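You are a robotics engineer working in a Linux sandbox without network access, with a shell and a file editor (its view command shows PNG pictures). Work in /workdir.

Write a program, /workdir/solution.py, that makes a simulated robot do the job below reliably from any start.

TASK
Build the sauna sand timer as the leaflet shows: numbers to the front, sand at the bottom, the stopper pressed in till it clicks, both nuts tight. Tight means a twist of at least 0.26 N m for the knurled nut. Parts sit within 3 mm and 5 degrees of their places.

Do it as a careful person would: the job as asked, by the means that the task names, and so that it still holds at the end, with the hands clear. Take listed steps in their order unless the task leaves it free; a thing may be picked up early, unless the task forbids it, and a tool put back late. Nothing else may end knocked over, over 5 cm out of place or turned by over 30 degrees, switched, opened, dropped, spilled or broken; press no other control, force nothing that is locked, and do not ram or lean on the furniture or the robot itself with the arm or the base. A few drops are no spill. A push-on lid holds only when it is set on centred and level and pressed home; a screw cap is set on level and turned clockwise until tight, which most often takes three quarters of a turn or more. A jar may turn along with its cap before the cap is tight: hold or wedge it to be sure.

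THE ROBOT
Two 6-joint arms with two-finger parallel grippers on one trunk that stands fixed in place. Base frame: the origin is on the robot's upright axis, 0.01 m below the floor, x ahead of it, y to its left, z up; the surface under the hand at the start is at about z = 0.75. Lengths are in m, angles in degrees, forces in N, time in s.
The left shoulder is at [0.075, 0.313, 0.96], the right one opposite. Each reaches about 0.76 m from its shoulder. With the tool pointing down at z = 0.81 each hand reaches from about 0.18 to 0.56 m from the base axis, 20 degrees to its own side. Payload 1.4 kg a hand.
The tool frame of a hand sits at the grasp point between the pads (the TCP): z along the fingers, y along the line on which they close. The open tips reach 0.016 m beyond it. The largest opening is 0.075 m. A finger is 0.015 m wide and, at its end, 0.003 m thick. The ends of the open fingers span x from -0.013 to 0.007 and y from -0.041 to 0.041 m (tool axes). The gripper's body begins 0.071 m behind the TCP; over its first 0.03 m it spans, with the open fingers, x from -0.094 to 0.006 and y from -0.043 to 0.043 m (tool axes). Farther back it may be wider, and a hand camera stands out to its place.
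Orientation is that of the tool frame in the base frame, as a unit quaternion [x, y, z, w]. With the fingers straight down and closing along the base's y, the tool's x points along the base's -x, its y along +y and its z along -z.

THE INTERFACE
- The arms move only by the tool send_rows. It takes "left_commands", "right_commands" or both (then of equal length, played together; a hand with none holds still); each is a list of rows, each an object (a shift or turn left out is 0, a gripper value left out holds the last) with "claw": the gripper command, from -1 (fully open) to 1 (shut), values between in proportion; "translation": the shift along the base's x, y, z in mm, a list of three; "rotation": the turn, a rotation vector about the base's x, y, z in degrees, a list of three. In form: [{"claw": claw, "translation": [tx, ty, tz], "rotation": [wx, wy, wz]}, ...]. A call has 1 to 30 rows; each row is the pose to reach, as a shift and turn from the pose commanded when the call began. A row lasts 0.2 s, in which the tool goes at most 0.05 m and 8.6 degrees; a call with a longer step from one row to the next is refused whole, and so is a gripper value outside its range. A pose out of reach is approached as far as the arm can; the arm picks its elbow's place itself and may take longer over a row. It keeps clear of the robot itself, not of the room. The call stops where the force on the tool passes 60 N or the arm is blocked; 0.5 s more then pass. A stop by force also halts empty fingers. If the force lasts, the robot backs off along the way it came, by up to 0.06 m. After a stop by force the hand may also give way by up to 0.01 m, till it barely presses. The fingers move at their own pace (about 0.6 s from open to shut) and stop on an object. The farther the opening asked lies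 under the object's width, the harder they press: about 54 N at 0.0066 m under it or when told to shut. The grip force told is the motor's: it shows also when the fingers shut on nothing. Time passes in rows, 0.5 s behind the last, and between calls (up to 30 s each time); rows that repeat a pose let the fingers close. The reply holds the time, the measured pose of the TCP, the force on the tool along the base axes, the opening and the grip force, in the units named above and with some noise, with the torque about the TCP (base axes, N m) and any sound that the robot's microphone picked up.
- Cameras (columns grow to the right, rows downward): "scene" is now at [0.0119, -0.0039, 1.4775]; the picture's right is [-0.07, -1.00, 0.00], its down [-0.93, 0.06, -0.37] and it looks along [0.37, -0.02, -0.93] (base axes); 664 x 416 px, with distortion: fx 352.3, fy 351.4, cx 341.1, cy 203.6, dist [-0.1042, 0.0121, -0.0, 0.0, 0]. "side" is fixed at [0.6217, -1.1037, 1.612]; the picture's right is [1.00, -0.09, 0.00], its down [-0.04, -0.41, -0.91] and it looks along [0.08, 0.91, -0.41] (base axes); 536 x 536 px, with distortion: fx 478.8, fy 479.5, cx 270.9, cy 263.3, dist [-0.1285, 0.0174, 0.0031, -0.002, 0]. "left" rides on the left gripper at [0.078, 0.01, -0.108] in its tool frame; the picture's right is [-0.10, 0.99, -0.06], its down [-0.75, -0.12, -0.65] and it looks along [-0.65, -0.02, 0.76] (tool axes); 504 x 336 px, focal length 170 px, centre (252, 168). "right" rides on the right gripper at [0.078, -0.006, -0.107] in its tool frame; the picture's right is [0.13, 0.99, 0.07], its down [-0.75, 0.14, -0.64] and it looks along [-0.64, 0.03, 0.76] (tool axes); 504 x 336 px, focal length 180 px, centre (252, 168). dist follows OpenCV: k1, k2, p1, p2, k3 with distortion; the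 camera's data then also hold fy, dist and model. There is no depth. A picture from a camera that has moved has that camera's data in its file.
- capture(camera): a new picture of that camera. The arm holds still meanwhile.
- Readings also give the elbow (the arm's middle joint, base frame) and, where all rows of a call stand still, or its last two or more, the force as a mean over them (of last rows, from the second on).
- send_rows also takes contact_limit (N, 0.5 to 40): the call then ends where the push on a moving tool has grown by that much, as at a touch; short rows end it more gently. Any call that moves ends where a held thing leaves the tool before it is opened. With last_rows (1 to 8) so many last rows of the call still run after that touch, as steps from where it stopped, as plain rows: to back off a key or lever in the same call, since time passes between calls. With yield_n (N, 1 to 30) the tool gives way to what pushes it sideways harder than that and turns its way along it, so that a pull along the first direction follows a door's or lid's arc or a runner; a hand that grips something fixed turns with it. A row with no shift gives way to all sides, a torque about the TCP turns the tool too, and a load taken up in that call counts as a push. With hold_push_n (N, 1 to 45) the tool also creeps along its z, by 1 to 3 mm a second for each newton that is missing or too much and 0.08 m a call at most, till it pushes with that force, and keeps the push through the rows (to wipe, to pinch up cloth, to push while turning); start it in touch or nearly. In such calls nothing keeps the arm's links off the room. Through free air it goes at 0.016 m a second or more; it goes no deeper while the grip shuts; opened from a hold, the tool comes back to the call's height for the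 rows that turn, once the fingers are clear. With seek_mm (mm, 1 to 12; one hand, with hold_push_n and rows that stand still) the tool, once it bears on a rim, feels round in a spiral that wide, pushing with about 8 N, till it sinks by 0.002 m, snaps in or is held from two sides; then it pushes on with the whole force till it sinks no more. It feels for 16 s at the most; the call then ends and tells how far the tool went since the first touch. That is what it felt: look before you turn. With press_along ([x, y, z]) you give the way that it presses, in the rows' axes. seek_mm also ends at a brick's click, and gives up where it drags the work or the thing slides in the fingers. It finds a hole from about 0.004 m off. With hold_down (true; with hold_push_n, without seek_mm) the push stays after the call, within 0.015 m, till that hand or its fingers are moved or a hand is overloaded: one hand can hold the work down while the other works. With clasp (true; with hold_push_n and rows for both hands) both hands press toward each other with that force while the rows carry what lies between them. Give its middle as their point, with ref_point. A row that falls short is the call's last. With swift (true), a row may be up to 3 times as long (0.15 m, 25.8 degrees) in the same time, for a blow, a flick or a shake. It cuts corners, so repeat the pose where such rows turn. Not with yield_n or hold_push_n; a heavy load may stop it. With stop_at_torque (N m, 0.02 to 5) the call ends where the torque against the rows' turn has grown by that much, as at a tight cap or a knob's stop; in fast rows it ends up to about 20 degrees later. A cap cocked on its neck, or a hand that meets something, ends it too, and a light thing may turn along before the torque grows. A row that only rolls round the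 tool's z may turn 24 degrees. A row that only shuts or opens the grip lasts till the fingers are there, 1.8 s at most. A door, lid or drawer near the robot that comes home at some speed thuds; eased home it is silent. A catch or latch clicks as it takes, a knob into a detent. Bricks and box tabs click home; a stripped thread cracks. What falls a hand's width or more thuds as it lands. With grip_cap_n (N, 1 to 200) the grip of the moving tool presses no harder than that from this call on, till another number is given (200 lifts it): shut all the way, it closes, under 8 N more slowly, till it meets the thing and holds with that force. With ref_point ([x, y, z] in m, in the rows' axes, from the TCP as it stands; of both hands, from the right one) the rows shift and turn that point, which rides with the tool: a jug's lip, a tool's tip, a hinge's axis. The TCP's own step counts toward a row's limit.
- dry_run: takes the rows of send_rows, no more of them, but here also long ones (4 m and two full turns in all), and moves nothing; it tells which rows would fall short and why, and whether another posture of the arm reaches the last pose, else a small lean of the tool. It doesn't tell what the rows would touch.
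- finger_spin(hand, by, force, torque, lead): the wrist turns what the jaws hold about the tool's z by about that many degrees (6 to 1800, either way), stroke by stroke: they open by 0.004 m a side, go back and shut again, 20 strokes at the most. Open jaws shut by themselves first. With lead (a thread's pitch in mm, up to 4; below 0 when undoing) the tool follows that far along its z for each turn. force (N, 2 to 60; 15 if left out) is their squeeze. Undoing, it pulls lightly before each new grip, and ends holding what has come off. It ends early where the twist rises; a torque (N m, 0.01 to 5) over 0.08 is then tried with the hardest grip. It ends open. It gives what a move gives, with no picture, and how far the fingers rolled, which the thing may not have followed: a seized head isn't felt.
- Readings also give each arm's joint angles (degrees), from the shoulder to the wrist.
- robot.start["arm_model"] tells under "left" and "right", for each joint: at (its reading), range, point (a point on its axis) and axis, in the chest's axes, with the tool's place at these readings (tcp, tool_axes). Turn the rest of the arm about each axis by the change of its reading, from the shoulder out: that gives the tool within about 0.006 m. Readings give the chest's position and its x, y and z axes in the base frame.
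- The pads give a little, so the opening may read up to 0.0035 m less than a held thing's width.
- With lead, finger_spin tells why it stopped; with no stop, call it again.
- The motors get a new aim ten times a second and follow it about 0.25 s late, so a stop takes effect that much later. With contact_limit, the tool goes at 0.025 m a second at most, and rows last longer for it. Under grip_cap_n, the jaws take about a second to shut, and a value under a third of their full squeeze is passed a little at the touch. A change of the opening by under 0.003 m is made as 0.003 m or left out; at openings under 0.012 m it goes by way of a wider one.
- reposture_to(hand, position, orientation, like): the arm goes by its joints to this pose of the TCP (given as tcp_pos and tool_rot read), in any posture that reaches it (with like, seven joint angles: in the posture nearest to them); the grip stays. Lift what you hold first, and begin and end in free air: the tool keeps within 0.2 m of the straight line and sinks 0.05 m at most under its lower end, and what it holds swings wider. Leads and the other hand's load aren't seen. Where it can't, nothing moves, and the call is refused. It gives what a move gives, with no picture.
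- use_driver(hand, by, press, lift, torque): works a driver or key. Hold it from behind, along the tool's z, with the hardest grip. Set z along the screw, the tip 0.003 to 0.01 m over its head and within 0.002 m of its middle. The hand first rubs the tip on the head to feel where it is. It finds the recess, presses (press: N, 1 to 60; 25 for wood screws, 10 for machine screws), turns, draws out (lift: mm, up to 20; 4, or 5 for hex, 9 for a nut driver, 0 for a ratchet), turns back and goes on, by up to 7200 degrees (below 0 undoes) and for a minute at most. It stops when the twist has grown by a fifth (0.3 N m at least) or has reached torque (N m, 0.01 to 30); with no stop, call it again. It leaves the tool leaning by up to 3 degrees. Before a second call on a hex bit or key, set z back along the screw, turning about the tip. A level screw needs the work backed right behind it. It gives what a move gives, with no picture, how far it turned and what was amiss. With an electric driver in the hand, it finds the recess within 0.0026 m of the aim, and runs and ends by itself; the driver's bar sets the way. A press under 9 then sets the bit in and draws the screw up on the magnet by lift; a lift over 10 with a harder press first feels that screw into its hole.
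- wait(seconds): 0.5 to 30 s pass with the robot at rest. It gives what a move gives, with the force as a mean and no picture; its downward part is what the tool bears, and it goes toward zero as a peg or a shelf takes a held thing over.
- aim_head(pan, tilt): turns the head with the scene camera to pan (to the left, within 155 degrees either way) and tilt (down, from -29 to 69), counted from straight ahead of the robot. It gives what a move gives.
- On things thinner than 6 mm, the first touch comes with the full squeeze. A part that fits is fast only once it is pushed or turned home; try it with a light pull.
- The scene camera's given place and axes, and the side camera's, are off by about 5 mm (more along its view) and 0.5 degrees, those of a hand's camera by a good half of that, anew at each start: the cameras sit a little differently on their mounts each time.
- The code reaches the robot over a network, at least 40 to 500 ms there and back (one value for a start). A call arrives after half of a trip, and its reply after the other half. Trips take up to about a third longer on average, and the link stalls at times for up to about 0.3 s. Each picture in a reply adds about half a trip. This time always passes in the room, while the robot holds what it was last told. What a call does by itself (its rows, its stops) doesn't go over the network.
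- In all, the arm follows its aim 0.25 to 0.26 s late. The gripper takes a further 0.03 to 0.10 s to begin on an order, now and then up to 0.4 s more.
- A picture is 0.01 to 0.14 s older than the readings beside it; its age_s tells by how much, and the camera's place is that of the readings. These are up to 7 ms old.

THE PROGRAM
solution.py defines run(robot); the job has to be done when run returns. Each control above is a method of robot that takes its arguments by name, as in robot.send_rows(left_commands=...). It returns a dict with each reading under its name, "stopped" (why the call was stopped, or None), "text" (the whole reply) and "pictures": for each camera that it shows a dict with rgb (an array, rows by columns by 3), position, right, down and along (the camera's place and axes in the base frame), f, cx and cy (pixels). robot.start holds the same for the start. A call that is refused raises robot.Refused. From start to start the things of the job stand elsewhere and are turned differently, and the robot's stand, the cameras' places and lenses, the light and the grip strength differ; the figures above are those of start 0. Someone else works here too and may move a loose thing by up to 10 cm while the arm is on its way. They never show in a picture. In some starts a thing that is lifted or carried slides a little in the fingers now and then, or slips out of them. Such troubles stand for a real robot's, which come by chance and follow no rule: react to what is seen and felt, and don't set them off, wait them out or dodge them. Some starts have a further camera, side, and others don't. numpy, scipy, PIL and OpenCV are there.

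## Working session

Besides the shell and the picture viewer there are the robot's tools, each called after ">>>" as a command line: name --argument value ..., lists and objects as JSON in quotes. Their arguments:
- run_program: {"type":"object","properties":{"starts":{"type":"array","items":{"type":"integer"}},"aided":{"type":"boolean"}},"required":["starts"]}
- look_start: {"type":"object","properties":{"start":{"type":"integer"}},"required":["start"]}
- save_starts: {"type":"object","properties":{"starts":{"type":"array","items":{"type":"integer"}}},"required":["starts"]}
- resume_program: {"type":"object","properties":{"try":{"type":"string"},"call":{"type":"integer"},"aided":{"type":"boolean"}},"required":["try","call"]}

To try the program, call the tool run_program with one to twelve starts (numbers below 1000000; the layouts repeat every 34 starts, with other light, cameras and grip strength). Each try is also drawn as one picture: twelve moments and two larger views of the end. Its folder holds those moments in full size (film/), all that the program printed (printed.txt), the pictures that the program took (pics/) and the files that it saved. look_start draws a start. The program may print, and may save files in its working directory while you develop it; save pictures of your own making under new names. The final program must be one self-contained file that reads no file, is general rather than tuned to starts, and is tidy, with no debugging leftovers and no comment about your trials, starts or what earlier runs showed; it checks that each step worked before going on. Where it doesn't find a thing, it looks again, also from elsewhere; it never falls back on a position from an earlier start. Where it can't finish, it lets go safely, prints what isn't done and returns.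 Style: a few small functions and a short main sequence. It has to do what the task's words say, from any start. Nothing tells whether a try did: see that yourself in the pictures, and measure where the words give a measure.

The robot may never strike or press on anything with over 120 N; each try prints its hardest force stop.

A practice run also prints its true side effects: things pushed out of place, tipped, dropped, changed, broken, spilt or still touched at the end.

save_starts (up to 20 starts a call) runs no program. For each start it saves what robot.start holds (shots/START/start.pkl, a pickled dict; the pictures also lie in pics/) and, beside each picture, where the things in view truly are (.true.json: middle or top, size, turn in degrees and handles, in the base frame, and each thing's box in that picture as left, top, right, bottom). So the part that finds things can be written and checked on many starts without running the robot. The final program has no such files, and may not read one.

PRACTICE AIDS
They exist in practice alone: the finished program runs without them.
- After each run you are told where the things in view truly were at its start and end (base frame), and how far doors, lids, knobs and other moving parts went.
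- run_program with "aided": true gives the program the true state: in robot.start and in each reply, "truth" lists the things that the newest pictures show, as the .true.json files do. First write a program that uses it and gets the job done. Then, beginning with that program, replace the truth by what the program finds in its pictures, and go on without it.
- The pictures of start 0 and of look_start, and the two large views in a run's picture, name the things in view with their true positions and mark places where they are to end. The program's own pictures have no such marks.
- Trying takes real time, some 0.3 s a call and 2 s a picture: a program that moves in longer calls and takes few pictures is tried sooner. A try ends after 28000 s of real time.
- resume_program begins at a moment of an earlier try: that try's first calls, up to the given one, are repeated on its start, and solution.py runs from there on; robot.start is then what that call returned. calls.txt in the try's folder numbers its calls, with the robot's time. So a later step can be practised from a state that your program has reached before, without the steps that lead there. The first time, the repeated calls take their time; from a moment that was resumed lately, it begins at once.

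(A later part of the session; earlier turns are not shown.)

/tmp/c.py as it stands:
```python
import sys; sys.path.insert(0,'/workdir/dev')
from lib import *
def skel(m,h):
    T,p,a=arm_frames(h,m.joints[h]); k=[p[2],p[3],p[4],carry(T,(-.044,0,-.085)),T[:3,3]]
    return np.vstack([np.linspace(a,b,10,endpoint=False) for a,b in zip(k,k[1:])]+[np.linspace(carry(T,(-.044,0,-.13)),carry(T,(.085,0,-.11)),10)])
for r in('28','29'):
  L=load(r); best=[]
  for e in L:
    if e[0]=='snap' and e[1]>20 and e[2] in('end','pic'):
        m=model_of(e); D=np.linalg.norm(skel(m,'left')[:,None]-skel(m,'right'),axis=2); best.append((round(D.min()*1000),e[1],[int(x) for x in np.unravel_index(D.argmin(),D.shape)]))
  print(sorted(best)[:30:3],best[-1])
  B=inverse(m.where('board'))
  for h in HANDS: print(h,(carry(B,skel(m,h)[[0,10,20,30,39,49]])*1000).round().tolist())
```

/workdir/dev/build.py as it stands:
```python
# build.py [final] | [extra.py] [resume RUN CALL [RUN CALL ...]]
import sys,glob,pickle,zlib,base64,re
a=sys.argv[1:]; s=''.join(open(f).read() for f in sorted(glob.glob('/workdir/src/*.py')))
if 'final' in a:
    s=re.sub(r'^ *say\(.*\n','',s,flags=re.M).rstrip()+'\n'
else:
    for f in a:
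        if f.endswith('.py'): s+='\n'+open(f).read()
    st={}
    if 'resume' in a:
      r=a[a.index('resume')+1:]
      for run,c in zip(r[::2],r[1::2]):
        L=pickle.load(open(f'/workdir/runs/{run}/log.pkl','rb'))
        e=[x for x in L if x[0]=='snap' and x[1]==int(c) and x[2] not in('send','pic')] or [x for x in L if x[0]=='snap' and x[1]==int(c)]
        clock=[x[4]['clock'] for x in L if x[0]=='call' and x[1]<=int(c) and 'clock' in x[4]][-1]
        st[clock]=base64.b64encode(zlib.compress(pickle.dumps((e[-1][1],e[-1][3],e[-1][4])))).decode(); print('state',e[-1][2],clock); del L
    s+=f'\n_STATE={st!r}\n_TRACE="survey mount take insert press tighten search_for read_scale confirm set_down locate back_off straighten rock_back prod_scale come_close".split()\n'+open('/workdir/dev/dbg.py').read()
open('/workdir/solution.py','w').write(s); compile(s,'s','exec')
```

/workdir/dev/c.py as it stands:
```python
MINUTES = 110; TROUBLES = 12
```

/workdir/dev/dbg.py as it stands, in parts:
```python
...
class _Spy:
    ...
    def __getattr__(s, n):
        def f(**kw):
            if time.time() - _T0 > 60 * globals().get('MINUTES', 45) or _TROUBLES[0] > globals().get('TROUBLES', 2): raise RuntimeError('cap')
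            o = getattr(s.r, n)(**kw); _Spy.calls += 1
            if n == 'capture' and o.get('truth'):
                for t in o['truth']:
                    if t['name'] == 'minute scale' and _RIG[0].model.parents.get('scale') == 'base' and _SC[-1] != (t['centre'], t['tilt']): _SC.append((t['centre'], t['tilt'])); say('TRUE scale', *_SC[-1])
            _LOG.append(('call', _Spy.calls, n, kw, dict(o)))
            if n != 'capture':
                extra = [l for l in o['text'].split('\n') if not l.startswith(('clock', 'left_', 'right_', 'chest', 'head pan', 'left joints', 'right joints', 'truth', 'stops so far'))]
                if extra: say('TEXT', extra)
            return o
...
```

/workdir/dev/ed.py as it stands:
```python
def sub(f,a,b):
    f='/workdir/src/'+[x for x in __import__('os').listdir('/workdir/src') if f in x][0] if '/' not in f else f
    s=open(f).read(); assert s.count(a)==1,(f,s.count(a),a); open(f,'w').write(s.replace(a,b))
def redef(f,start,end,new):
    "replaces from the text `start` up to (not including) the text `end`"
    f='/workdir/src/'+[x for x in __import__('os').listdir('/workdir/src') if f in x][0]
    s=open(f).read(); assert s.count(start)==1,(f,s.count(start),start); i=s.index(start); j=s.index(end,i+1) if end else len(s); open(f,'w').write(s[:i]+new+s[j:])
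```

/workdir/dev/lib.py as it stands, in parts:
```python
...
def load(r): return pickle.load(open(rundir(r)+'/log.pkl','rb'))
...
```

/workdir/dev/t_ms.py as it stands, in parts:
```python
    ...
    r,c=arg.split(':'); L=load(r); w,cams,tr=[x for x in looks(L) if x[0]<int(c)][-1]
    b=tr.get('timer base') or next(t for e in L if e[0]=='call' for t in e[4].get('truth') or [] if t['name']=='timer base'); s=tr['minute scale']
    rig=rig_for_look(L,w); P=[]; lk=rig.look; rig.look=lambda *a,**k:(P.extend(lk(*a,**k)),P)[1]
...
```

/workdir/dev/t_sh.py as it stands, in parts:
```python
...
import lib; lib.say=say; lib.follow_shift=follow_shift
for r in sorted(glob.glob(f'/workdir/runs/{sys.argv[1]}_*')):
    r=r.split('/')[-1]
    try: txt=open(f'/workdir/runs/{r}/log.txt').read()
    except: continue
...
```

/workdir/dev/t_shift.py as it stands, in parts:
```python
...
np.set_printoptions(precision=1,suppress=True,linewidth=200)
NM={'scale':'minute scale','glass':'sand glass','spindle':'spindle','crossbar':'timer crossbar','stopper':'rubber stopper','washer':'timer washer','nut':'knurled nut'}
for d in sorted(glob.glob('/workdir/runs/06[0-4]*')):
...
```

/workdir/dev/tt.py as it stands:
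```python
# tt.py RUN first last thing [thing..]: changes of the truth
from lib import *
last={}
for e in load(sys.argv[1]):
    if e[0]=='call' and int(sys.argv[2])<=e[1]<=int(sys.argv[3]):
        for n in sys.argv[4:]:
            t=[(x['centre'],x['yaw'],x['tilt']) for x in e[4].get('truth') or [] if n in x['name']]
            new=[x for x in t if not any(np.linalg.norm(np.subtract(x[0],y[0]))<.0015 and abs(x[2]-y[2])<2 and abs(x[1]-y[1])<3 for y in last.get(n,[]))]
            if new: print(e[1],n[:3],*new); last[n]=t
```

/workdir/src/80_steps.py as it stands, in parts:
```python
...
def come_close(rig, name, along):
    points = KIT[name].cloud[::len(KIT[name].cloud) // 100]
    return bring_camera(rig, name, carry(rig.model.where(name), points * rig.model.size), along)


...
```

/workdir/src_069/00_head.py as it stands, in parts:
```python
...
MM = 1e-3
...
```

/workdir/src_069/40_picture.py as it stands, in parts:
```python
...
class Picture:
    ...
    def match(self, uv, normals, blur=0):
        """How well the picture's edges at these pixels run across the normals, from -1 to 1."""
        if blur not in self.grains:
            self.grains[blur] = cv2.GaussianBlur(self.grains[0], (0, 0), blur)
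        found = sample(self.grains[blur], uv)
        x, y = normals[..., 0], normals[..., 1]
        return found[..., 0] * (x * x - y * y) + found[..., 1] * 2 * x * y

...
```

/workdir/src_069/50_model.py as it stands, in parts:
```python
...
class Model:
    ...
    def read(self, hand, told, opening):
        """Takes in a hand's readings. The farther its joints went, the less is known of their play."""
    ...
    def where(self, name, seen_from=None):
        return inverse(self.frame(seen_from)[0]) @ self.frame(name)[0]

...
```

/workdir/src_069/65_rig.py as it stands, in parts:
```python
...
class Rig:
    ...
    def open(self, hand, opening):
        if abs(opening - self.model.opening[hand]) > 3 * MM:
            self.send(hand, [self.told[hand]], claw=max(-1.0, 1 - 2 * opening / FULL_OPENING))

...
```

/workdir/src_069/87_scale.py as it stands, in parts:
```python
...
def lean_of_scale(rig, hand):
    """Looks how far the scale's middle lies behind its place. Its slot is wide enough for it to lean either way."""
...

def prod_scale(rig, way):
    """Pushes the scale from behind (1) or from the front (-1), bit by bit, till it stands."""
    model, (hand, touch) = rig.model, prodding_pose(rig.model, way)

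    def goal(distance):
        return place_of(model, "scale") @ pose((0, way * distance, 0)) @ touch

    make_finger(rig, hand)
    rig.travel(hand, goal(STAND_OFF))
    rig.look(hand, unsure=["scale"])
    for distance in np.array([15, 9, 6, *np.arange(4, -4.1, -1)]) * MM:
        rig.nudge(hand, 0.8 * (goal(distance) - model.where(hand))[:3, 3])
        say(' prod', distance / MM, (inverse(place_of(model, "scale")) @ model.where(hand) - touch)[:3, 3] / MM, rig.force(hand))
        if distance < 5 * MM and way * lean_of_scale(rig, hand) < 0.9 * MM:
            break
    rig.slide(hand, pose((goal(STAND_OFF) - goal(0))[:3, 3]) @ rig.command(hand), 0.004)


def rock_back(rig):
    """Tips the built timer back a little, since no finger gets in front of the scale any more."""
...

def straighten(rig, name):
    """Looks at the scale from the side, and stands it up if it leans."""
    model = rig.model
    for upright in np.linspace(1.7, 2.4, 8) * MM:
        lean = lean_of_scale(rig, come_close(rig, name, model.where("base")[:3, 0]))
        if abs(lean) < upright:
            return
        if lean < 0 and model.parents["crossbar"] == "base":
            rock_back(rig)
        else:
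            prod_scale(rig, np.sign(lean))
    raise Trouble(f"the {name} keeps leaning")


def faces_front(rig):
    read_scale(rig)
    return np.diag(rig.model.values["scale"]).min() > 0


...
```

```bash
cd /workdir/dev; export OMP_NUM_THREADS=1 OPENBLAS_NUM_THREADS=1; awk -F'[][]' '$2>=1021' ../runs/070_start259/log.txt | grep -v "settle\| prod [0-9-]\| rock [0-9-]\|leans" | cut -c1-70 | tr '\n' ' ' | sed 's/TRUE scale//g'; echo; awk -F'[][]' '$2>=950 && $2<=978' ../runs/070_start259/log.txt | grep " prod [0-9-]"; python - <<'E'
from lib import *
for e in load('070_start259'):
    if e[0]=='call' and (970<=e[1]<=981 or 1000<=e[1]<=1006) and e[2]!='capture':
        print(e[1],e[2],[(x['centre'],x['yaw'],x['tilt']) for x in e[4].get('truth') or [] if 'scale' in x['name'] or 'crossbar' in x['name']],e[4]['left_tcp_pos'],e[4]['right_tcp_pos'])
E
sed -n '/^def prodding_pose/,/^def /p' ../src/75_plan.py; grep -n "STAND_OFF" ../src/*.py
```

```text
[1021]  [0.518, 0.011, 0.807] 4 [1021] lean 3.17 0.78 [1024] lean 2.92 0.71 [1027]  [0.517, 0.011, 0.807] 3 [1027] lean 2.16 0.68 [1030]  [0.517, 0.011, 0.807] 2 [1030] lean 1.31 0.74 [1033]  [0.516, 0.011, 0.807] 2 [1033] lean 0.73 0.79 [1034] > come_close scale [1037]  [0.52, 0.011, 0.806] 6 [1037] lean 4.07 0.77 [1037] > prod_scale [1052]  [0.519, 0.011, 0.807] 5 [1052] lean 3.84 0.74 [1055]  [0.518, 0.011, 0.807] 4 [1055] lean 2.68 0.73 [1058]  [0.517, 0.011, 0.807] 3 [1058] lean 2.0 0.74 [1061] lean 1.73 0.69 [1064]  [0.514, 0.012, 0.807] 1 [1064] lean 4.03 0.48 [1067] lean 4.18 0.47 [1070] lean 4.28 0.5 [1073] lean 4.78 0.39 [1073] ! prod_scale the scale can't be seen in its slot [1073] ! straighten scale the scale can't be seen in its slot [1073] > back_off [1074] > mount scale 57.1 min [1074] > straighten scale 57.1 min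 [1074] > come_close scale [1079]  [0.512, 0.012, 0.807] 4 [1079] lean -3.98 0.8 [1079] > rock_back [1096] > come_close scale [1100]  [0.518, 0.011, 0.807] 3 [1100] lean 2.04 0.8 [1100] > prod_scale [1113] lean 2.27 0.67 [1116] lean 2.4 0.68 [1119] lean 2.22 0.69 [1122]  [0.512, 0.012, 0.807] 4 [1122] lean -3.72 0.66 [1123] > come_close scale [1126] lean -3.81 0.72 [1126] > rock_back [1144] > come_close scale [1148]  [0.518, 0.011, 0.807] 3 [1148] lean 1.85 0.76 [1152] cpu 183 
[950] prod 1.0 right (-0.9 -0.1 -0.5) (30.8 11.3 81.1)
[960]  prod 15.0 (2.6 13.5 -14.1) (0.8 -0.1 -1.5)
[961]  prod 9.0 (-0.4 10.0 -5.7) (2.0 0.2 -0.5)
[962]  prod 6.0 (0.2 6.3 -1.3) (1.8 0.1 -0.7)
[963]  prod 4.0 (-0.7 3.9 0.1) (1.9 0.7 0.5)
[966]  prod 3.0 (0.1 2.6 -0.3) (1.6 0.0 -0.7)
[969]  prod 2.0 (0.1 2.6 -0.2) (2.3 0.7 -1.5)
[972]  prod 1.0 (-0.1 1.5 1.2) (2.0 1.4 -0.5)
[975]  prod 0.0 (-0.1 -0.1 1.1) (2.2 0.2 -0.7)
970 wait [([0.518, 0.011, 0.807], -102.0, 4), ([0.493, 0.016, 0.872], 78.0, 0)] [0.3042, 0.5351, 0.9909] [0.5222, -0.0231, 0.8399]
972 send_rows [([0.517, 0.011, 0.807], -102.0, 3), ([0.493, 0.016, 0.872], 78.0, 0)] [0.3042, 0.5351, 0.9909] [0.5209, -0.0226, 0.8414]
973 wait [([0.517, 0.011, 0.807], -102.0, 3), ([0.493, 0.016, 0.872], 78.0, 0)] [0.3042, 0.5351, 0.9909] [0.5209, -0.0226, 0.8414]
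975 send_rows [([0.516, 0.011, 0.807], -102.0, 2), ([0.493, 0.016, 0.872], 78.0, 0)] [0.3042, 0.5351, 0.9909] [0.5195, -0.0223, 0.841]
976 wait [([0.516, 0.011, 0.807], -102.0, 2), ([0.493, 0.016, 0.872], 78.0, 0)] [0.3042, 0.5351, 0.9909] [0.5195, -0.0223, 0.841]
978 send_rows [([0.52, 0.011, 0.806], -102.0, 6), ([0.493, 0.016, 0.872], 78.0, 0)] [0.3042, 0.5351, 0.9909] [0.5446, -0.0237, 0.8534]
979 send_rows [([0.52, 0.011, 0.806], -102.0, 6), ([0.493, 0.016, 0.872], 78.0, 0)] [0.3042, 0.5351, 0.9909] [0.5638, -0.0775, 0.9879]
980 send_rows [([0.52, 0.011, 0.806], -102.0, 6), ([0.493, 0.016, 0.872], 78.0, 0)] [0.3042, 0.5351, 0.9909] [0.5653, -0.0893, 0.8742]
981 wait [([0.52, 0.011, 0.806], -102.0, 6), ([0.493, 0.016, 0.872], 78.0, 0)] [0.3042, 0.5351, 0.9909] [0.5653, -0.0893, 0.8743]
1001 send_rows [([0.516, 0.011, 0.807], -102.0, 2), ([0.493, 0.016, 0.872], 78.0, 0)] [0.3042, 0.5351, 0.9909] [0.52, -0.0226, 0.8404]
1002 wait [([0.516, 0.011, 0.807], -102.0, 2), ([0.493, 0.016, 0.872], 78.0, 0)] [0.3042, 0.5351, 0.9909] [0.52, -0.0226, 0.8403]
1004 send_rows [([0.52, 0.011, 0.806], -102.0, 6), ([0.493, 0.016, 0.872], 78.0, 0)] [0.3042, 0.5351, 0.9909] [0.5448, -0.0238, 0.8528]
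1005 send_rows [([0.52, 0.011, 0.806], -102.0, 6), ([0.493, 0.016, 0.872], 78.0, 0)] [0.5919, 0.092, 0.8643] [0.5448, -0.0238, 0.8529]
1006 wait [([0.52, 0.011, 0.806], -102.0, 6), ([0.493, 0.016, 0.872], 78.0, 0)] [0.5919, 0.0921, 0.8644] [0.5448, -0.0238, 0.8529]
def prodding_pose(model, way):
    """A hand, and the pose from the scale's place in which its shut fingers touch the back (1) or the front (-1)."""
    place, options = place_of(model, "scale"), []
    for hand, side in SIDE.items():
        room = Room(model, hand, ignore=(*HANDS, "scale"))
        for height, yaw, pitch in itertools.product((55, 75, 90), range(18, 103, 6), (0, 15, 30, 45)):
            T = tool_pose(np.array((-19 * side, 0, height)) * MM * model.size, (90 - yaw * side) * DEG, pitch * DEG)
            T = T @ turn(2, -side * np.pi / 2 if way > 0 else 0) @ pose((0, 0, -0.014))
            x, y, z = carry(T, FINGER_CLOUD).T / model.size
            T = pose((0, way * (2.5 * MM - min(way * y[(np.abs(x) < 0.026) & (z < 0.106)])) * model.size, 0)) @ T
            touch, ready = place @ T, place @ pose((0, way * STAND_OFF, 0)) @ T
            score = min(ease(model, hand, touch), ease(model, hand, ready))
            if score > 0:
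                score = min(score, 0.2 + room.gap(touch, 0) / 0.008, room.gap(ready, 0) / 0.015)
                options.append((score * trust(model, hand, touch), hand, T))
    score, hand, T = max(options, key=score_of, default=(0, None, None))
    if score <= 0:
        raise Trouble("no finger reaches the scale")
    say('prod', score, hand, T[:3, 2], T[:3, 3] / MM)
    return hand, T


def view_pose(model, hand, name, targets, along, works=()):
../src/75_plan.py:46:STAND_OFF = 0.025
../src/75_plan.py:259:            touch, ready = place @ T, place @ pose((0, way * STAND_OFF, 0)) @ T
../src/87_scale.py:28:    rig.travel(hand, goal(STAND_OFF))
../src/87_scale.py:35:    rig.slide(hand, pose((goal(STAND_OFF) - goal(0))[:3, 3]) @ rig.command(hand), 0.004)
```

```bash
cd /workdir/dev; export OMP_NUM_THREADS=1 OPENBLAS_NUM_THREADS=1; cat > /tmp/e4.py <<'E'
from ed import *
sub('scale','''def prod_scale(rig, way):
    """Pushes the scale from behind (1) or from the front (-1), bit by bit, till it stands."""''','''def prod_scale(rig, way, enough):
    """Pushes the scale from behind (1) or from the front (-1), bit by bit, till only so much of its lean is left."""''')
sub('scale','way * lean_of_scale(rig, hand) < 0.9 * MM:','way * lean_of_scale(rig, hand) < enough:')
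redef('scale','def straighten','def faces_front','''def straighten(rig, name):
    """Looks at the scale from the side, and stands it up if it leans. If it falls back, the next push goes farther."""
    model, way, enough = rig.model, 0, 0
    for upright in np.linspace(1.7, 2.4, 8) * MM:
        lean = lean_of_scale(rig, come_close(rig, name, model.where("base")[:3, 0]))
        if abs(lean) < upright:
            return
        way, enough = np.sign(lean), enough - 0.7 * MM if np.sign(lean) == way else 0.9 * MM
        if way < 0 and model.parents["crossbar"] == "base":
            rock_back(rig)
        else:
            prod_scale(rig, way, enough)


''')
E
PYTHONPATH=. python /tmp/e4.py; sed -n '/^def straighten/,/^def check_scale/p' ../src/87_scale.py; for r in 275 284; do grep "held back" -B9 ../runs/070_start$r/log.txt | grep -v "sight\|> conf\|< conf" | cut -c1-130 | head -12; echo; done; grep "no longer" -B8 ../runs/070_start261/log.txt | head -10 | cut -c1-130;  python tt.py 070_start261 0 60 scale
```

```text
def straighten(rig, name):
    """Looks at the scale from the side, and stands it up if it leans. If it falls back, the next push goes farther."""
    model, way, enough = rig.model, 0, 0
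    for upright in np.linspace(1.7, 2.4, 8) * MM:
        lean = lean_of_scale(rig, come_close(rig, name, model.where("base")[:3, 0]))
        if abs(lean) < upright:
            return
        way, enough = np.sign(lean), enough - 0.7 * MM if np.sign(lean) == way else 0.9 * MM
        if way < 0 and model.parents["crossbar"] == "base":
            rock_back(rig)
        else:
            prod_scale(rig, way, enough)


def faces_front(rig):
    read_scale(rig)
    return np.diag(rig.model.values["scale"]).min() > 0


def check_scale(rig, name):
[436]    settle (1.2 0.8 3.1) 0.0 3.2 (-0.1 0.4 -0.4 0.2 -0.6 0.1)
[437]    settle (-1.7 -0.7 -3.0) 0.0 0.4 (-0.1 0.3 -0.5 0.3 -0.3 0.1)
[438]    settle (2.3 -1.5 5.1) 0.0 2.2 (-0.1 0.5 -0.2 0.0 -0.4 -0.0)
[439]    settle (-0.9 -0.2 -3.0) 0.0 0.9 (-0.1 0.2 -0.0 -0.1 -0.2 -0.1)
[440]    settle (-1.6 1.2 -2.4) 0.0 -0.4 (0.0 0.1 -0.1 -0.2 0.1 -0.0)
[441]    settle (3.2 0.0 4.7) 0.0 2.5 (0.0 0.5 -0.3 0.2 -0.3 0.0)
[442]    settle (-2.0 0.8 -3.9) 0.0 -0.2 (0.1 0.3 -0.3 0.1 0.1 0.1)
[442] ! take stopper the left hand is held back
[442] ! mount stopper the left hand is held back

[794]  nut (56.2 -3.6 138.9)
[795]    settle (1.2 1.4 4.2) 0.0 -0.2 (0.1 -0.3 -0.1 0.3 0.0 -0.3)
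[796]    settle (0.7 1.1 3.4) 0.0 0.8 (0.0 -0.3 0.2 0.1 0.1 -0.3)
[797]    settle (0.1 -0.3 -6.2) 0.0 0.0 (0.0 -0.5 -0.2 0.6 -0.0 -0.3)
[798]    settle (0.2 -1.1 -4.1) 0.0 0.6 (0.1 -0.7 -0.4 0.7 -0.1 -0.3)
[799]    settle (-1.9 -0.4 -3.8) 0.0 1.2 (0.1 -0.6 -0.9 0.9 -0.0 -0.3)
[800]    settle (0.1 0.5 -6.1) 0.0 0.9 (0.1 -1.0 -1.0 1.2 0.1 -0.2)
[801]    settle (0.2 0.3 7.5) 0.0 1.1 (0.0 -0.9 -0.2 0.4 -0.1 -0.3)
[801] ! tighten nut 1 the right hand is held back

[4] > locate nut 2
[4] < locate nut 2 True
[16] > mount scale 0.6 min
[20] > read_scale
[20] > come_close scale
[24] > confirm scale
[24] sight scale 0.08 0.27 7.44 23.4
[24] < confirm scale False
[24] ! read_scale the scale is no longer there
[24] ! mount scale the scale is no longer there
0 sca ([0.617, 0.128, 0.797], 68.0, 1)
```

```bash
cd /workdir/dev; export OMP_NUM_THREADS=1 OPENBLAS_NUM_THREADS=1; cat > t_lift.py <<'E'
# moments at which the base (or the glass in it) was lifted or tilted
from lib import *
for r in sorted(glob.glob(f'/workdir/runs/{sys.argv[1]}_*')):
    r=r.split('/')[-1]
    try: L=load(r); txt=open(f'/workdir/runs/{r}/log.txt').read().splitlines()
    except: continue
    ev=[(int(m[1]),m[2]) for l in txt for m in [re.match(r'\[(\d+)\] > ((?:insert|take|tighten|press|rock_back|prod_scale|set_down)[a-z_ ]*\d?)',l)] if m]
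    g=next((int(l[1:l.index(']')]) for l in txt if '> mount spindle 2' in l),10**6)
    z0={}; out={}
    for e in L:
        if e[0]=='call':
            for t in e[4].get('truth') or []:
                if t['name']=='timer base' or t['name']=='sand glass' and e[1]>g:
                    z=t['centre'][2]; d=(z-z0.setdefault(t['name'],z))/MM
                    if d>2.5:
                        k=[n for c,n in ev if c<e[1]][-1]; o=out.setdefault(k,[e[1],0]); o[1]=max(o[1],round(d))
    out.pop('rock_back',None)
    if out: print(r,out)
E
timeout 570 python t_lift.py '0[67][0478]'
```

```text
060_start114 {'insert spindle 1': [215, 3]}
064_start212 {'insert nut 2': [555, 24], 'take nut 2': [594, 54], 'set_down nut 2': [621, 24]}
067_start235 {'prod_scale': [1033, 5]}
067_start240 {'insert spindle 1': [287, 4], 'insert spindle 2': [357, 4]}
067_start243 {'insert spindle 1': [277, 3]}
068_start255 {'insert spindle 2': [355, 3]}
070_start256 {'insert nut 2': [712, 11], 'tighten nut 2': [737, 9], 'prod_scale': [871, 8]}
070_start274 {'insert spindle 1': [473, 9], 'set_down spindle 1': [571, 9], 'take spindle 1': [603, 9]}
070_start275 {'insert spindle 1': [206, 3]}
```

```bash
cd /workdir/dev; python build.py c.py; cp -r ../src ../src_071
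```

```text
(no output)
```

>>> run_program --starts '[256,274,272,273,276,277,278,279,280,281,282,283]' --aided true

```text
start 256: the program ran to its end; ended at 2045 s after 985 calls; force stops 0; side effects: none; picture: runs/071_start256/film.png
truly, at the start (base frame, m): minute scale middle [0.558, 0.274, 0.803], turned 89.0 degrees; sand glass middle [0.535, 0.189, 0.81], turned -129.0 degrees; spindle middle [0.402, 0.316, 0.8], turned 43.0 degrees; spindle middle [0.383, 0.198, 0.8], turned 46.0 degrees; timer crossbar middle [0.526, -0.243, 0.767], turned 105.0 degrees; timer washer middle [0.433, -0.213, 0.763], turned 105.0 degrees; timer washer middle [0.431, -0.278, 0.763], turned 83.0 degrees; rubber stopper middle [0.386, -0.069, 0.764], turned 158.0 degrees; knurled nut middle [0.367, -0.188, 0.762], turned 0.0 degrees; knurled nut middle [0.331, -0.283, 0.762], turned -178.0 degrees; timer base middle [0.474, 0.012, 0.822], turned -92.0 degrees; sand timer kit board middle [0.443, 0.013, 0.762], turned -92.0 degrees
truly, at the end (base frame, m): minute scale middle [0.492, 0.011, 0.811], turned -93.0 degrees; sand glass middle [0.472, 0.012, 0.815], turned -147.0 degrees; spindle middle [0.474, 0.065, 0.819], turned -13.0 degrees; spindle middle [0.469, -0.041, 0.819], turned 32.0 degrees; timer crossbar middle [0.472, 0.012, 0.873], turned 87.0 degrees; timer washer middle [0.469, -0.041, 0.882], turned 115.0 degrees; timer washer middle [0.474, 0.065, 0.882], turned 127.0 degrees; rubber stopper middle [0.472, 0.012, 0.883], turned -138.0 degrees; knurled nut middle [0.474, 0.065, 0.892], turned 154.0 degrees; knurled nut middle [0.469, -0.041, 0.892], turned -31.0 degrees
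Crossbar: stopped in row 10 (right hand): the held thing left the tool; the commanded pose is now the measured one.
Stopper: the stopper is no longer there.
Nut 1 is tight, with a twist of 0.44 N m.
Nut 2 is tight, with a twist of 0.59 N m.
The sand timer is built.

start 274: the program ran to its end; ended at 1465 s after 751 calls; force stops 0; side effects: none; picture: runs/071_start274/film.png
truly, at the start (base frame, m): minute scale middle [0.422, 0.519, 0.803], turned -79.0 degrees; sand glass middle [0.464, 0.411, 0.81], turned 4.0 degrees; spindle middle [0.296, 0.501, 0.8], turned 12.0 degrees; spindle middle [0.345, 0.381, 0.8], turned 168.0 degrees; timer crossbar middle [0.528, -0.027, 0.766], turned -86.0 degrees; timer washer middle [0.454, -0.017, 0.761], turned 105.0 degrees; timer washer middle [0.465, -0.085, 0.761], turned 102.0 degrees; rubber stopper middle [0.387, 0.086, 0.763], turned 26.0 degrees; knurled nut middle [0.345, -0.029, 0.76], turned 109.0 degrees; knurled nut middle [0.364, -0.093, 0.76], turned -21.0 degrees; timer base middle [0.443, 0.219, 0.823], turned -80.0 degrees; sand timer kit board middle [0.412, 0.213, 0.76], turned -80.0 degrees
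truly, at the end (base frame, m): minute scale middle [0.463, 0.223, 0.811], turned -80.0 degrees; sand glass middle [0.44, 0.219, 0.816], turned -13.0 degrees; spindle middle [0.431, 0.272, 0.82], turned -24.0 degrees; spindle middle [0.45, 0.165, 0.82], turned 143.0 degrees; timer crossbar middle [0.44, 0.218, 0.875], turned -80.0 degrees; timer washer middle [0.45, 0.165, 0.884], turned 120.0 degrees; timer washer middle [0.431, 0.272, 0.884], turned 118.0 degrees; rubber stopper middle [0.44, 0.218, 0.886], turned 9.0 degrees; knurled nut middle [0.45, 0.165, 0.895], turned -3.0 degrees; knurled nut middle [0.431, 0.272, 0.895], turned -110.0 degrees; timer base middle [0.443, 0.219, 0.823], turned -80.0 degrees; sand timer kit board middle [0.412, 0.213, 0.76], turned -80.0 degrees
Scale: the scale jams.
Nut 1 is tight, with a twist of 0.44 N m.
Nut 2 is tight, with a twist of 0.42 N m.
The sand timer is built.

start 272: the program ran to its end; ended at 1806 s after 817 calls; force stops 0; side effects: none; picture: runs/071_start272/film.png
truly, at the start (base frame, m): minute scale middle [0.516, 0.399, 0.817], turned 96.0 degrees; sand glass middle [0.527, 0.29, 0.822], turned -26.0 degrees; spindle middle [0.371, 0.39, 0.812], turned -75.0 degrees; spindle middle [0.39, 0.297, 0.812], turned -106.0 degrees; timer crossbar middle [0.554, -0.121, 0.777], turned -58.0 degrees; timer washer middle [0.48, -0.145, 0.772], turned -99.0 degrees; timer washer middle [0.486, -0.215, 0.772], turned 71.0 degrees; rubber stopper middle [0.446, -0.071, 0.773], turned -52.0 degrees; knurled nut middle [0.393, -0.165, 0.771], turned 88.0 degrees; knurled nut middle [0.426, -0.201, 0.771], turned -58.0 degrees
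truly, at the end (base frame, m): minute scale middle [0.51, 0.098, 0.823], turned -85.0 degrees; sand glass middle [0.487, 0.095, 0.828], turned -23.0 degrees; spindle middle [0.482, 0.151, 0.832], turned -108.0 degrees; spindle middle [0.492, 0.039, 0.832], turned -141.0 degrees; timer crossbar middle [0.487, 0.095, 0.888], turned -85.0 degrees; timer washer middle [0.492, 0.039, 0.897], turned -89.0 degrees; timer washer middle [0.482, 0.15, 0.897], turned 108.0 degrees; rubber stopper middle [0.487, 0.095, 0.899], turned -37.0 degrees; knurled nut middle [0.491, 0.04, 0.909], turned 23.0 degrees; knurled nut middle [0.481, 0.151, 0.909], turned -81.0 degrees
Nut 1 is tight, with a twist of 0.47 N m.
Nut 2 is tight, with a twist of 0.47 N m.
The sand timer is built.

start 273: the program ran to its end; ended at 2045 s after 964 calls; force stops 0; side effects: none; picture: runs/071_start273/film.png
truly, at the start (base frame, m): minute scale middle [0.584, 0.251, 0.796], turned 95.0 degrees; sand glass middle [0.593, 0.144, 0.801], turned -163.0 degrees; spindle middle [0.456, 0.214, 0.791], turned 103.0 degrees; spindle middle [0.471, 0.124, 0.791], turned -25.0 degrees; timer crossbar middle [0.635, -0.281, 0.757], turned -85.0 degrees; timer washer middle [0.542, -0.286, 0.752], turned -71.0 degrees; timer washer middle [0.548, -0.353, 0.752], turned 90.0 degrees; rubber stopper middle [0.485, -0.227, 0.753], turned -138.0 degrees; knurled nut middle [0.458, -0.275, 0.751], turned 154.0 degrees; knurled nut middle [0.459, -0.386, 0.751], turned 35.0 degrees
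truly, at the end (base frame, m): minute scale middle [0.573, -0.045, 0.802], turned -85.0 degrees; sand glass middle [0.55, -0.048, 0.807], turned -124.0 degrees; spindle middle [0.547, 0.008, 0.811], turned 85.0 degrees; spindle middle [0.555, -0.102, 0.811], turned -51.0 degrees; timer crossbar middle [0.551, -0.048, 0.867], turned -86.0 degrees; timer washer middle [0.555, -0.101, 0.876], turned -54.0 degrees; timer washer middle [0.546, 0.008, 0.876], turned 122.0 degrees; rubber stopper middle [0.551, -0.048, 0.877], turned -110.0 degrees; knurled nut middle [0.555, -0.102, 0.887], turned -94.0 degrees; knurled nut middle [0.546, 0.008, 0.887], turned 147.0 degrees
Nut 1 is tight, with a twist of 0.71 N m.
Nut 2 is tight, with a twist of 0.66 N m.
The sand timer is built.

start 276: the program ran to its end; ended at 2093 s after 945 calls; force stops 0; side effects: none; picture: runs/071_start276/film.png
truly, at the start (base frame, m): minute scale middle [0.555, 0.31, 0.801], turned 97.0 degrees; sand glass middle [0.585, 0.211, 0.807], turned 78.0 degrees; spindle middle [0.442, 0.277, 0.798], turned 61.0 degrees; spindle middle [0.459, 0.183, 0.798], turned -165.0 degrees; timer crossbar middle [0.6, -0.212, 0.766], turned 93.0 degrees; timer washer middle [0.531, -0.192, 0.761], turned 123.0 degrees; timer washer middle [0.535, -0.257, 0.761], turned 93.0 degrees; rubber stopper middle [0.496, -0.069, 0.763], turned -61.0 degrees; knurled nut middle [0.465, -0.183, 0.76], turned -34.0 degrees; knurled nut middle [0.49, -0.272, 0.76], turned 74.0 degrees
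truly, at the end (base frame, m): minute scale middle [0.564, 0.034, 0.808], turned -86.0 degrees; sand glass middle [0.542, 0.032, 0.813], turned 85.0 degrees; spindle middle [0.539, 0.084, 0.817], turned 86.0 degrees; spindle middle [0.546, -0.019, 0.817], turned 178.0 degrees; timer crossbar middle [0.543, 0.032, 0.869], turned 94.0 degrees; timer washer middle [0.547, -0.02, 0.878], turned 148.0 degrees; timer washer middle [0.54, 0.084, 0.878], turned 121.0 degrees; rubber stopper middle [0.543, 0.032, 0.879], turned -60.0 degrees; knurled nut middle [0.539, 0.084, 0.888], turned 125.0 degrees; knurled nut middle [0.546, -0.019, 0.888], turned -174.0 degrees
Spindle 2: stopped in row 6 (left hand): the held thing left the tool; the commanded pose is now the measured one.
Nut 1 is tight, with a twist of 0.34 N m.
Nut 2 is tight, with a twist of 0.38 N m.
The sand timer is built.

start 277: the program ran to its end; ended at 2114 s after 986 calls; force stops 0; side effects: none; picture: runs/071_start277/film.png
truly, at the start (base frame, m): minute scale middle [0.58, 0.311, 0.815], turned 92.0 degrees; sand glass middle [0.583, 0.205, 0.82], turned -49.0 degrees; spindle middle [0.444, 0.297, 0.81], turned -104.0 degrees; spindle middle [0.462, 0.174, 0.81], turned -155.0 degrees; timer crossbar middle [0.607, -0.2, 0.775], turned 145.0 degrees; timer washer middle [0.51, -0.216, 0.772], turned 82.0 degrees; timer washer middle [0.512, -0.284, 0.772], turned -80.0 degrees; rubber stopper middle [0.461, -0.068, 0.773], turned -64.0 degrees; knurled nut middle [0.457, -0.214, 0.77], turned 128.0 degrees; knurled nut middle [0.46, -0.279, 0.77], turned 32.0 degrees
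truly, at the end (base frame, m): minute scale middle [0.554, 0.019, 0.821], turned -88.0 degrees; sand glass middle [0.531, 0.018, 0.826], turned -45.0 degrees; spindle middle [0.531, 0.072, 0.829], turned -139.0 degrees; spindle middle [0.533, -0.036, 0.829], turned -171.0 degrees; timer crossbar middle [0.532, 0.018, 0.885], turned -89.0 degrees; timer washer middle [0.533, -0.036, 0.894], turned 134.0 degrees; timer washer middle [0.531, 0.072, 0.894], turned -16.0 degrees; rubber stopper middle [0.532, 0.018, 0.895], turned -81.0 degrees; knurled nut middle [0.53, 0.073, 0.905], turned -131.0 degrees; knurled nut middle [0.533, -0.036, 0.905], turned 104.0 degrees
Washer 1: stopped in row 2 (right hand): the held thing left the tool; the commanded pose is now the measured one.
Nut 1 is tight, with a twist of 0.38 N m.
Nut 2 is tight, with a twist of 0.38 N m.
The sand timer is built.

start 278: the program ran to its end; ended at 2411 s after 1101 calls; force stops 0; side effects: none; picture: runs/071_start278/film.png
truly, at the start (base frame, m): minute scale middle [0.544, 0.273, 0.807], turned 99.0 degrees; sand glass middle [0.584, 0.154, 0.814], turned 118.0 degrees; spindle middle [0.453, 0.234, 0.804], turned 65.0 degrees; spindle middle [0.479, 0.116, 0.804], turned 63.0 degrees; timer crossbar middle [0.645, -0.241, 0.772], turned 116.0 degrees; timer washer middle [0.573, -0.255, 0.767], turned 90.0 degrees; timer washer middle [0.585, -0.317, 0.767], turned 93.0 degrees; rubber stopper middle [0.513, -0.213, 0.768], turned -174.0 degrees; knurled nut middle [0.505, -0.261, 0.766], turned -86.0 degrees; knurled nut middle [0.523, -0.312, 0.766], turned -79.0 degrees
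truly, at the end (base frame, m): minute scale middle [0.582, -0.027, 0.814], turned -80.0 degrees; sand glass middle [0.562, -0.03, 0.819], turned 128.0 degrees; spindle middle [0.552, 0.02, 0.823], turned 32.0 degrees; spindle middle [0.57, -0.082, 0.823], turned 46.0 degrees; timer crossbar middle [0.561, -0.03, 0.876], turned 100.0 degrees; timer washer middle [0.571, -0.081, 0.884], turned 111.0 degrees; timer washer middle [0.553, 0.021, 0.884], turned -142.0 degrees; rubber stopper middle [0.561, -0.03, 0.886], turned -154.0 degrees; knurled nut middle [0.553, 0.021, 0.895], turned 124.0 degrees; knurled nut middle [0.571, -0.082, 0.895], turned 123.0 degrees
Crossbar: stopped in row 5 (left hand): the held thing left the tool; the commanded pose is now the measured one.
Nut 1: stopped in row 7 (right hand): the held thing left the tool; the commanded pose is now the measured one.
Nut 1 is tight, with a twist of 0.39 N m.
Nut 2 is tight, with a twist of 0.33 N m.
The sand timer is built.

start 279: the program ran to its end; ended at 1994 s after 919 calls; force stops 0; side effects: none; picture: runs/071_start279/film.png
truly, at the start (base frame, m): minute scale middle [0.571, 0.265, 0.805], turned 88.0 degrees; sand glass middle [0.605, 0.154, 0.812], turned 78.0 degrees; spindle middle [0.46, 0.256, 0.802], turned 98.0 degrees; spindle middle [0.457, 0.141, 0.802], turned 142.0 degrees; timer crossbar middle [0.649, -0.25, 0.769], turned -39.0 degrees; timer washer middle [0.554, -0.263, 0.764], turned -77.0 degrees; timer washer middle [0.559, -0.33, 0.764], turned 108.0 degrees; rubber stopper middle [0.486, -0.201, 0.766], turned 95.0 degrees; knurled nut middle [0.472, -0.259, 0.763], turned -162.0 degrees; knurled nut middle [0.489, -0.349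, 0.763], turned 177.0 degrees
truly, at the end (base frame, m): minute scale middle [0.584, -0.03, 0.813], turned -86.0 degrees; sand glass middle [0.562, -0.032, 0.818], turned 105.0 degrees; spindle middle [0.559, 0.022, 0.822], turned 88.0 degrees; spindle middle [0.566, -0.085, 0.822], turned 115.0 degrees; timer crossbar middle [0.563, -0.031, 0.876], turned 94.0 degrees; timer washer middle [0.566, -0.085, 0.885], turned -61.0 degrees; timer washer middle [0.558, 0.023, 0.885], turned 134.0 degrees; rubber stopper middle [0.563, -0.031, 0.886], turned 94.0 degrees; knurled nut middle [0.559, 0.022, 0.896], turned 130.0 degrees; knurled nut middle [0.567, -0.085, 0.896], turned 68.0 degrees
Nut 1 is tight, with a twist of 0.44 N m.
Nut 2 is tight, with a twist of 0.47 N m.
The sand timer is built.

start 280: the program ran to its end; ended at 1723 s after 804 calls; force stops 0; side effects: none; picture: runs/071_start280/film.png
truly, at the start (base frame, m): minute scale middle [0.53, 0.314, 0.809], turned 88.0 degrees; sand glass middle [0.526, 0.209, 0.814], turned -85.0 degrees; spindle middle [0.371, 0.3, 0.805], turned 34.0 degrees; spindle middle [0.401, 0.192, 0.805], turned -75.0 degrees; timer crossbar middle [0.505, -0.207, 0.771], turned 107.0 degrees; timer washer middle [0.428, -0.199, 0.767], turned 96.0 degrees; timer washer middle [0.427, -0.265, 0.767], turned 112.0 degrees; rubber stopper middle [0.406, -0.086, 0.768], turned -97.0 degrees; knurled nut middle [0.367, -0.179, 0.765], turned 13.0 degrees; knurled nut middle [0.327, -0.246, 0.765], turned -67.0 degrees; sand timer kit board middle [0.435, 0.03, 0.765], turned -92.0 degrees; timer base middle [0.466, 0.029, 0.827], turned -92.0 degrees
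truly, at the end (base frame, m): minute scale middle [0.485, 0.029, 0.815], turned -92.0 degrees; sand glass middle [0.463, 0.03, 0.82], turned -91.0 degrees; spindle middle [0.466, 0.083, 0.824], turned -6.0 degrees; spindle middle [0.462, -0.024, 0.824], turned -104.0 degrees; timer crossbar middle [0.464, 0.03, 0.878], turned -92.0 degrees; timer washer middle [0.462, -0.024, 0.887], turned 118.0 degrees; timer washer middle [0.466, 0.083, 0.887], turned 147.0 degrees; rubber stopper middle [0.464, 0.03, 0.888], turned -86.0 degrees; knurled nut middle [0.462, -0.024, 0.898], turned 154.0 degrees; knurled nut middle [0.466, 0.083, 0.898], turned 106.0 degrees
Washer 2: the washer 2 is not in its place.
Nut 1 is tight, with a twist of 0.54 N m.
Nut 2 is tight, with a twist of 0.58 N m.
The sand timer is built.

start 281: the program ran to its end; ended at 2073 s after 934 calls; force stops 0; side effects: none; picture: runs/071_start281/film.png
truly, at the start (base frame, m): minute scale middle [0.556, 0.349, 0.812], turned 99.0 degrees; sand glass middle [0.572, 0.246, 0.816], turned -147.0 degrees; spindle middle [0.412, 0.338, 0.807], turned 20.0 degrees; spindle middle [0.443, 0.21, 0.807], turned -105.0 degrees; timer crossbar middle [0.649, -0.185, 0.774], turned -101.0 degrees; timer washer middle [0.552, -0.171, 0.769], turned -74.0 degrees; timer washer middle [0.563, -0.237, 0.769], turned -87.0 degrees; rubber stopper middle [0.507, -0.102, 0.77], turned 179.0 degrees; knurled nut middle [0.475, -0.154, 0.768], turned -72.0 degrees; knurled nut middle [0.473, -0.254, 0.768], turned -176.0 degrees
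truly, at the end (base frame, m): minute scale middle [0.566, 0.063, 0.817], turned -81.0 degrees; sand glass middle [0.545, 0.058, 0.822], turned -150.0 degrees; spindle middle [0.537, 0.111, 0.826], turned -7.0 degrees; spindle middle [0.553, 0.007, 0.826], turned -141.0 degrees; timer crossbar middle [0.545, 0.058, 0.88], turned -81.0 degrees; timer washer middle [0.553, 0.006, 0.888], turned -69.0 degrees; timer washer middle [0.537, 0.111, 0.888], turned -10.0 degrees; rubber stopper middle [0.545, 0.058, 0.89], turned -167.0 degrees; knurled nut middle [0.553, 0.006, 0.899], turned -11.0 degrees; knurled nut middle [0.537, 0.111, 0.899], turned -98.0 degrees
Nut 1 is tight, with a twist of 0.34 N m.
Nut 2 is tight, with a twist of 0.43 N m.
The sand timer is built.

start 282: the program ran to its end; ended at 1843 s after 803 calls; force stops 0; side effects: none; picture: runs/071_start282/film.png
truly, at the start (base frame, m): minute scale middle [0.573, 0.302, 0.808], turned 86.0 degrees; sand glass middle [0.564, 0.195, 0.813], turned 68.0 degrees; spindle middle [0.425, 0.277, 0.803], turned -21.0 degrees; spindle middle [0.423, 0.228, 0.803], turned -152.0 degrees; timer crossbar middle [0.539, -0.246, 0.769], turned 122.0 degrees; timer washer middle [0.446, -0.215, 0.764], turned -73.0 degrees; timer washer middle [0.441, -0.286, 0.764], turned 71.0 degrees; rubber stopper middle [0.396, -0.142, 0.766], turned 118.0 degrees; knurled nut middle [0.346, -0.205, 0.763], turned -3.0 degrees; knurled nut middle [0.35, -0.27, 0.763], turned 121.0 degrees
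truly, at the end (base frame, m): minute scale middle [0.515, 0.014, 0.814], turned -95.0 degrees; sand glass middle [0.493, 0.015, 0.819], turned 55.0 degrees; spindle middle [0.497, 0.07, 0.823], turned -60.0 degrees; spindle middle [0.488, -0.039, 0.823], turned -168.0 degrees; timer crossbar middle [0.493, 0.015, 0.878], turned -95.0 degrees; timer washer middle [0.488, -0.039, 0.887], turned -61.0 degrees; timer washer middle [0.497, 0.07, 0.887], turned 93.0 degrees; rubber stopper middle [0.493, 0.015, 0.889], turned 129.0 degrees; knurled nut middle [0.488, -0.039, 0.898], turned -89.0 degrees; knurled nut middle [0.497, 0.07, 0.898], turned 149.0 degrees
Nut 1: the nut 1 is no longer there.
Nut 1 is tight, with a twist of 0.59 N m.
Nut 2 is tight, with a twist of 0.39 N m.
The sand timer is built.

start 283: the program ran to its end; ended at 1824 s after 847 calls; force stops 0; side effects: none; picture: runs/071_start283/film.png
truly, at the start (base frame, m): minute scale middle [0.536, 0.281, 0.81], turned 87.0 degrees; sand glass middle [0.53, 0.176, 0.815], turned -151.0 degrees; spindle middle [0.387, 0.28, 0.805], turned 169.0 degrees; spindle middle [0.419, 0.166, 0.805], turned 9.0 degrees; timer crossbar middle [0.502, -0.228, 0.771], turned -105.0 degrees; timer washer middle [0.422, -0.23, 0.767], turned -121.0 degrees; timer washer middle [0.416, -0.298, 0.767], turned 95.0 degrees; rubber stopper middle [0.375, -0.151, 0.768], turned -167.0 degrees; knurled nut middle [0.339, -0.238, 0.766], turned -57.0 degrees; knurled nut middle [0.343, -0.309, 0.766], turned -68.0 degrees; timer base middle [0.465, -0.003, 0.827], turned -93.0 degrees; sand timer kit board middle [0.433, -0.001, 0.766], turned -93.0 degrees
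truly, at the end (base frame, m): minute scale middle [0.485, -0.003, 0.816], turned -94.0 degrees; sand glass middle [0.463, -0.002, 0.82], turned -142.0 degrees; spindle middle [0.466, 0.051, 0.824], turned 138.0 degrees; spindle middle [0.459, -0.056, 0.824], turned -19.0 degrees; timer crossbar middle [0.463, -0.002, 0.879], turned -94.0 degrees; timer washer middle [0.459, -0.055, 0.887], turned -95.0 degrees; timer washer middle [0.465, 0.052, 0.888], turned 130.0 degrees; rubber stopper middle [0.463, -0.002, 0.889], turned -159.0 degrees; knurled nut middle [0.466, 0.051, 0.898], turned 18.0 degrees; knurled nut middle [0.459, -0.056, 0.898], turned -7.0 degrees
Nut 1: the nut 1 is no longer there.
Nut 1 is tight, with a twist of 0.56 N m.
Nut 2 is tight, with a twist of 0.46 N m.
The sand timer is built.
```

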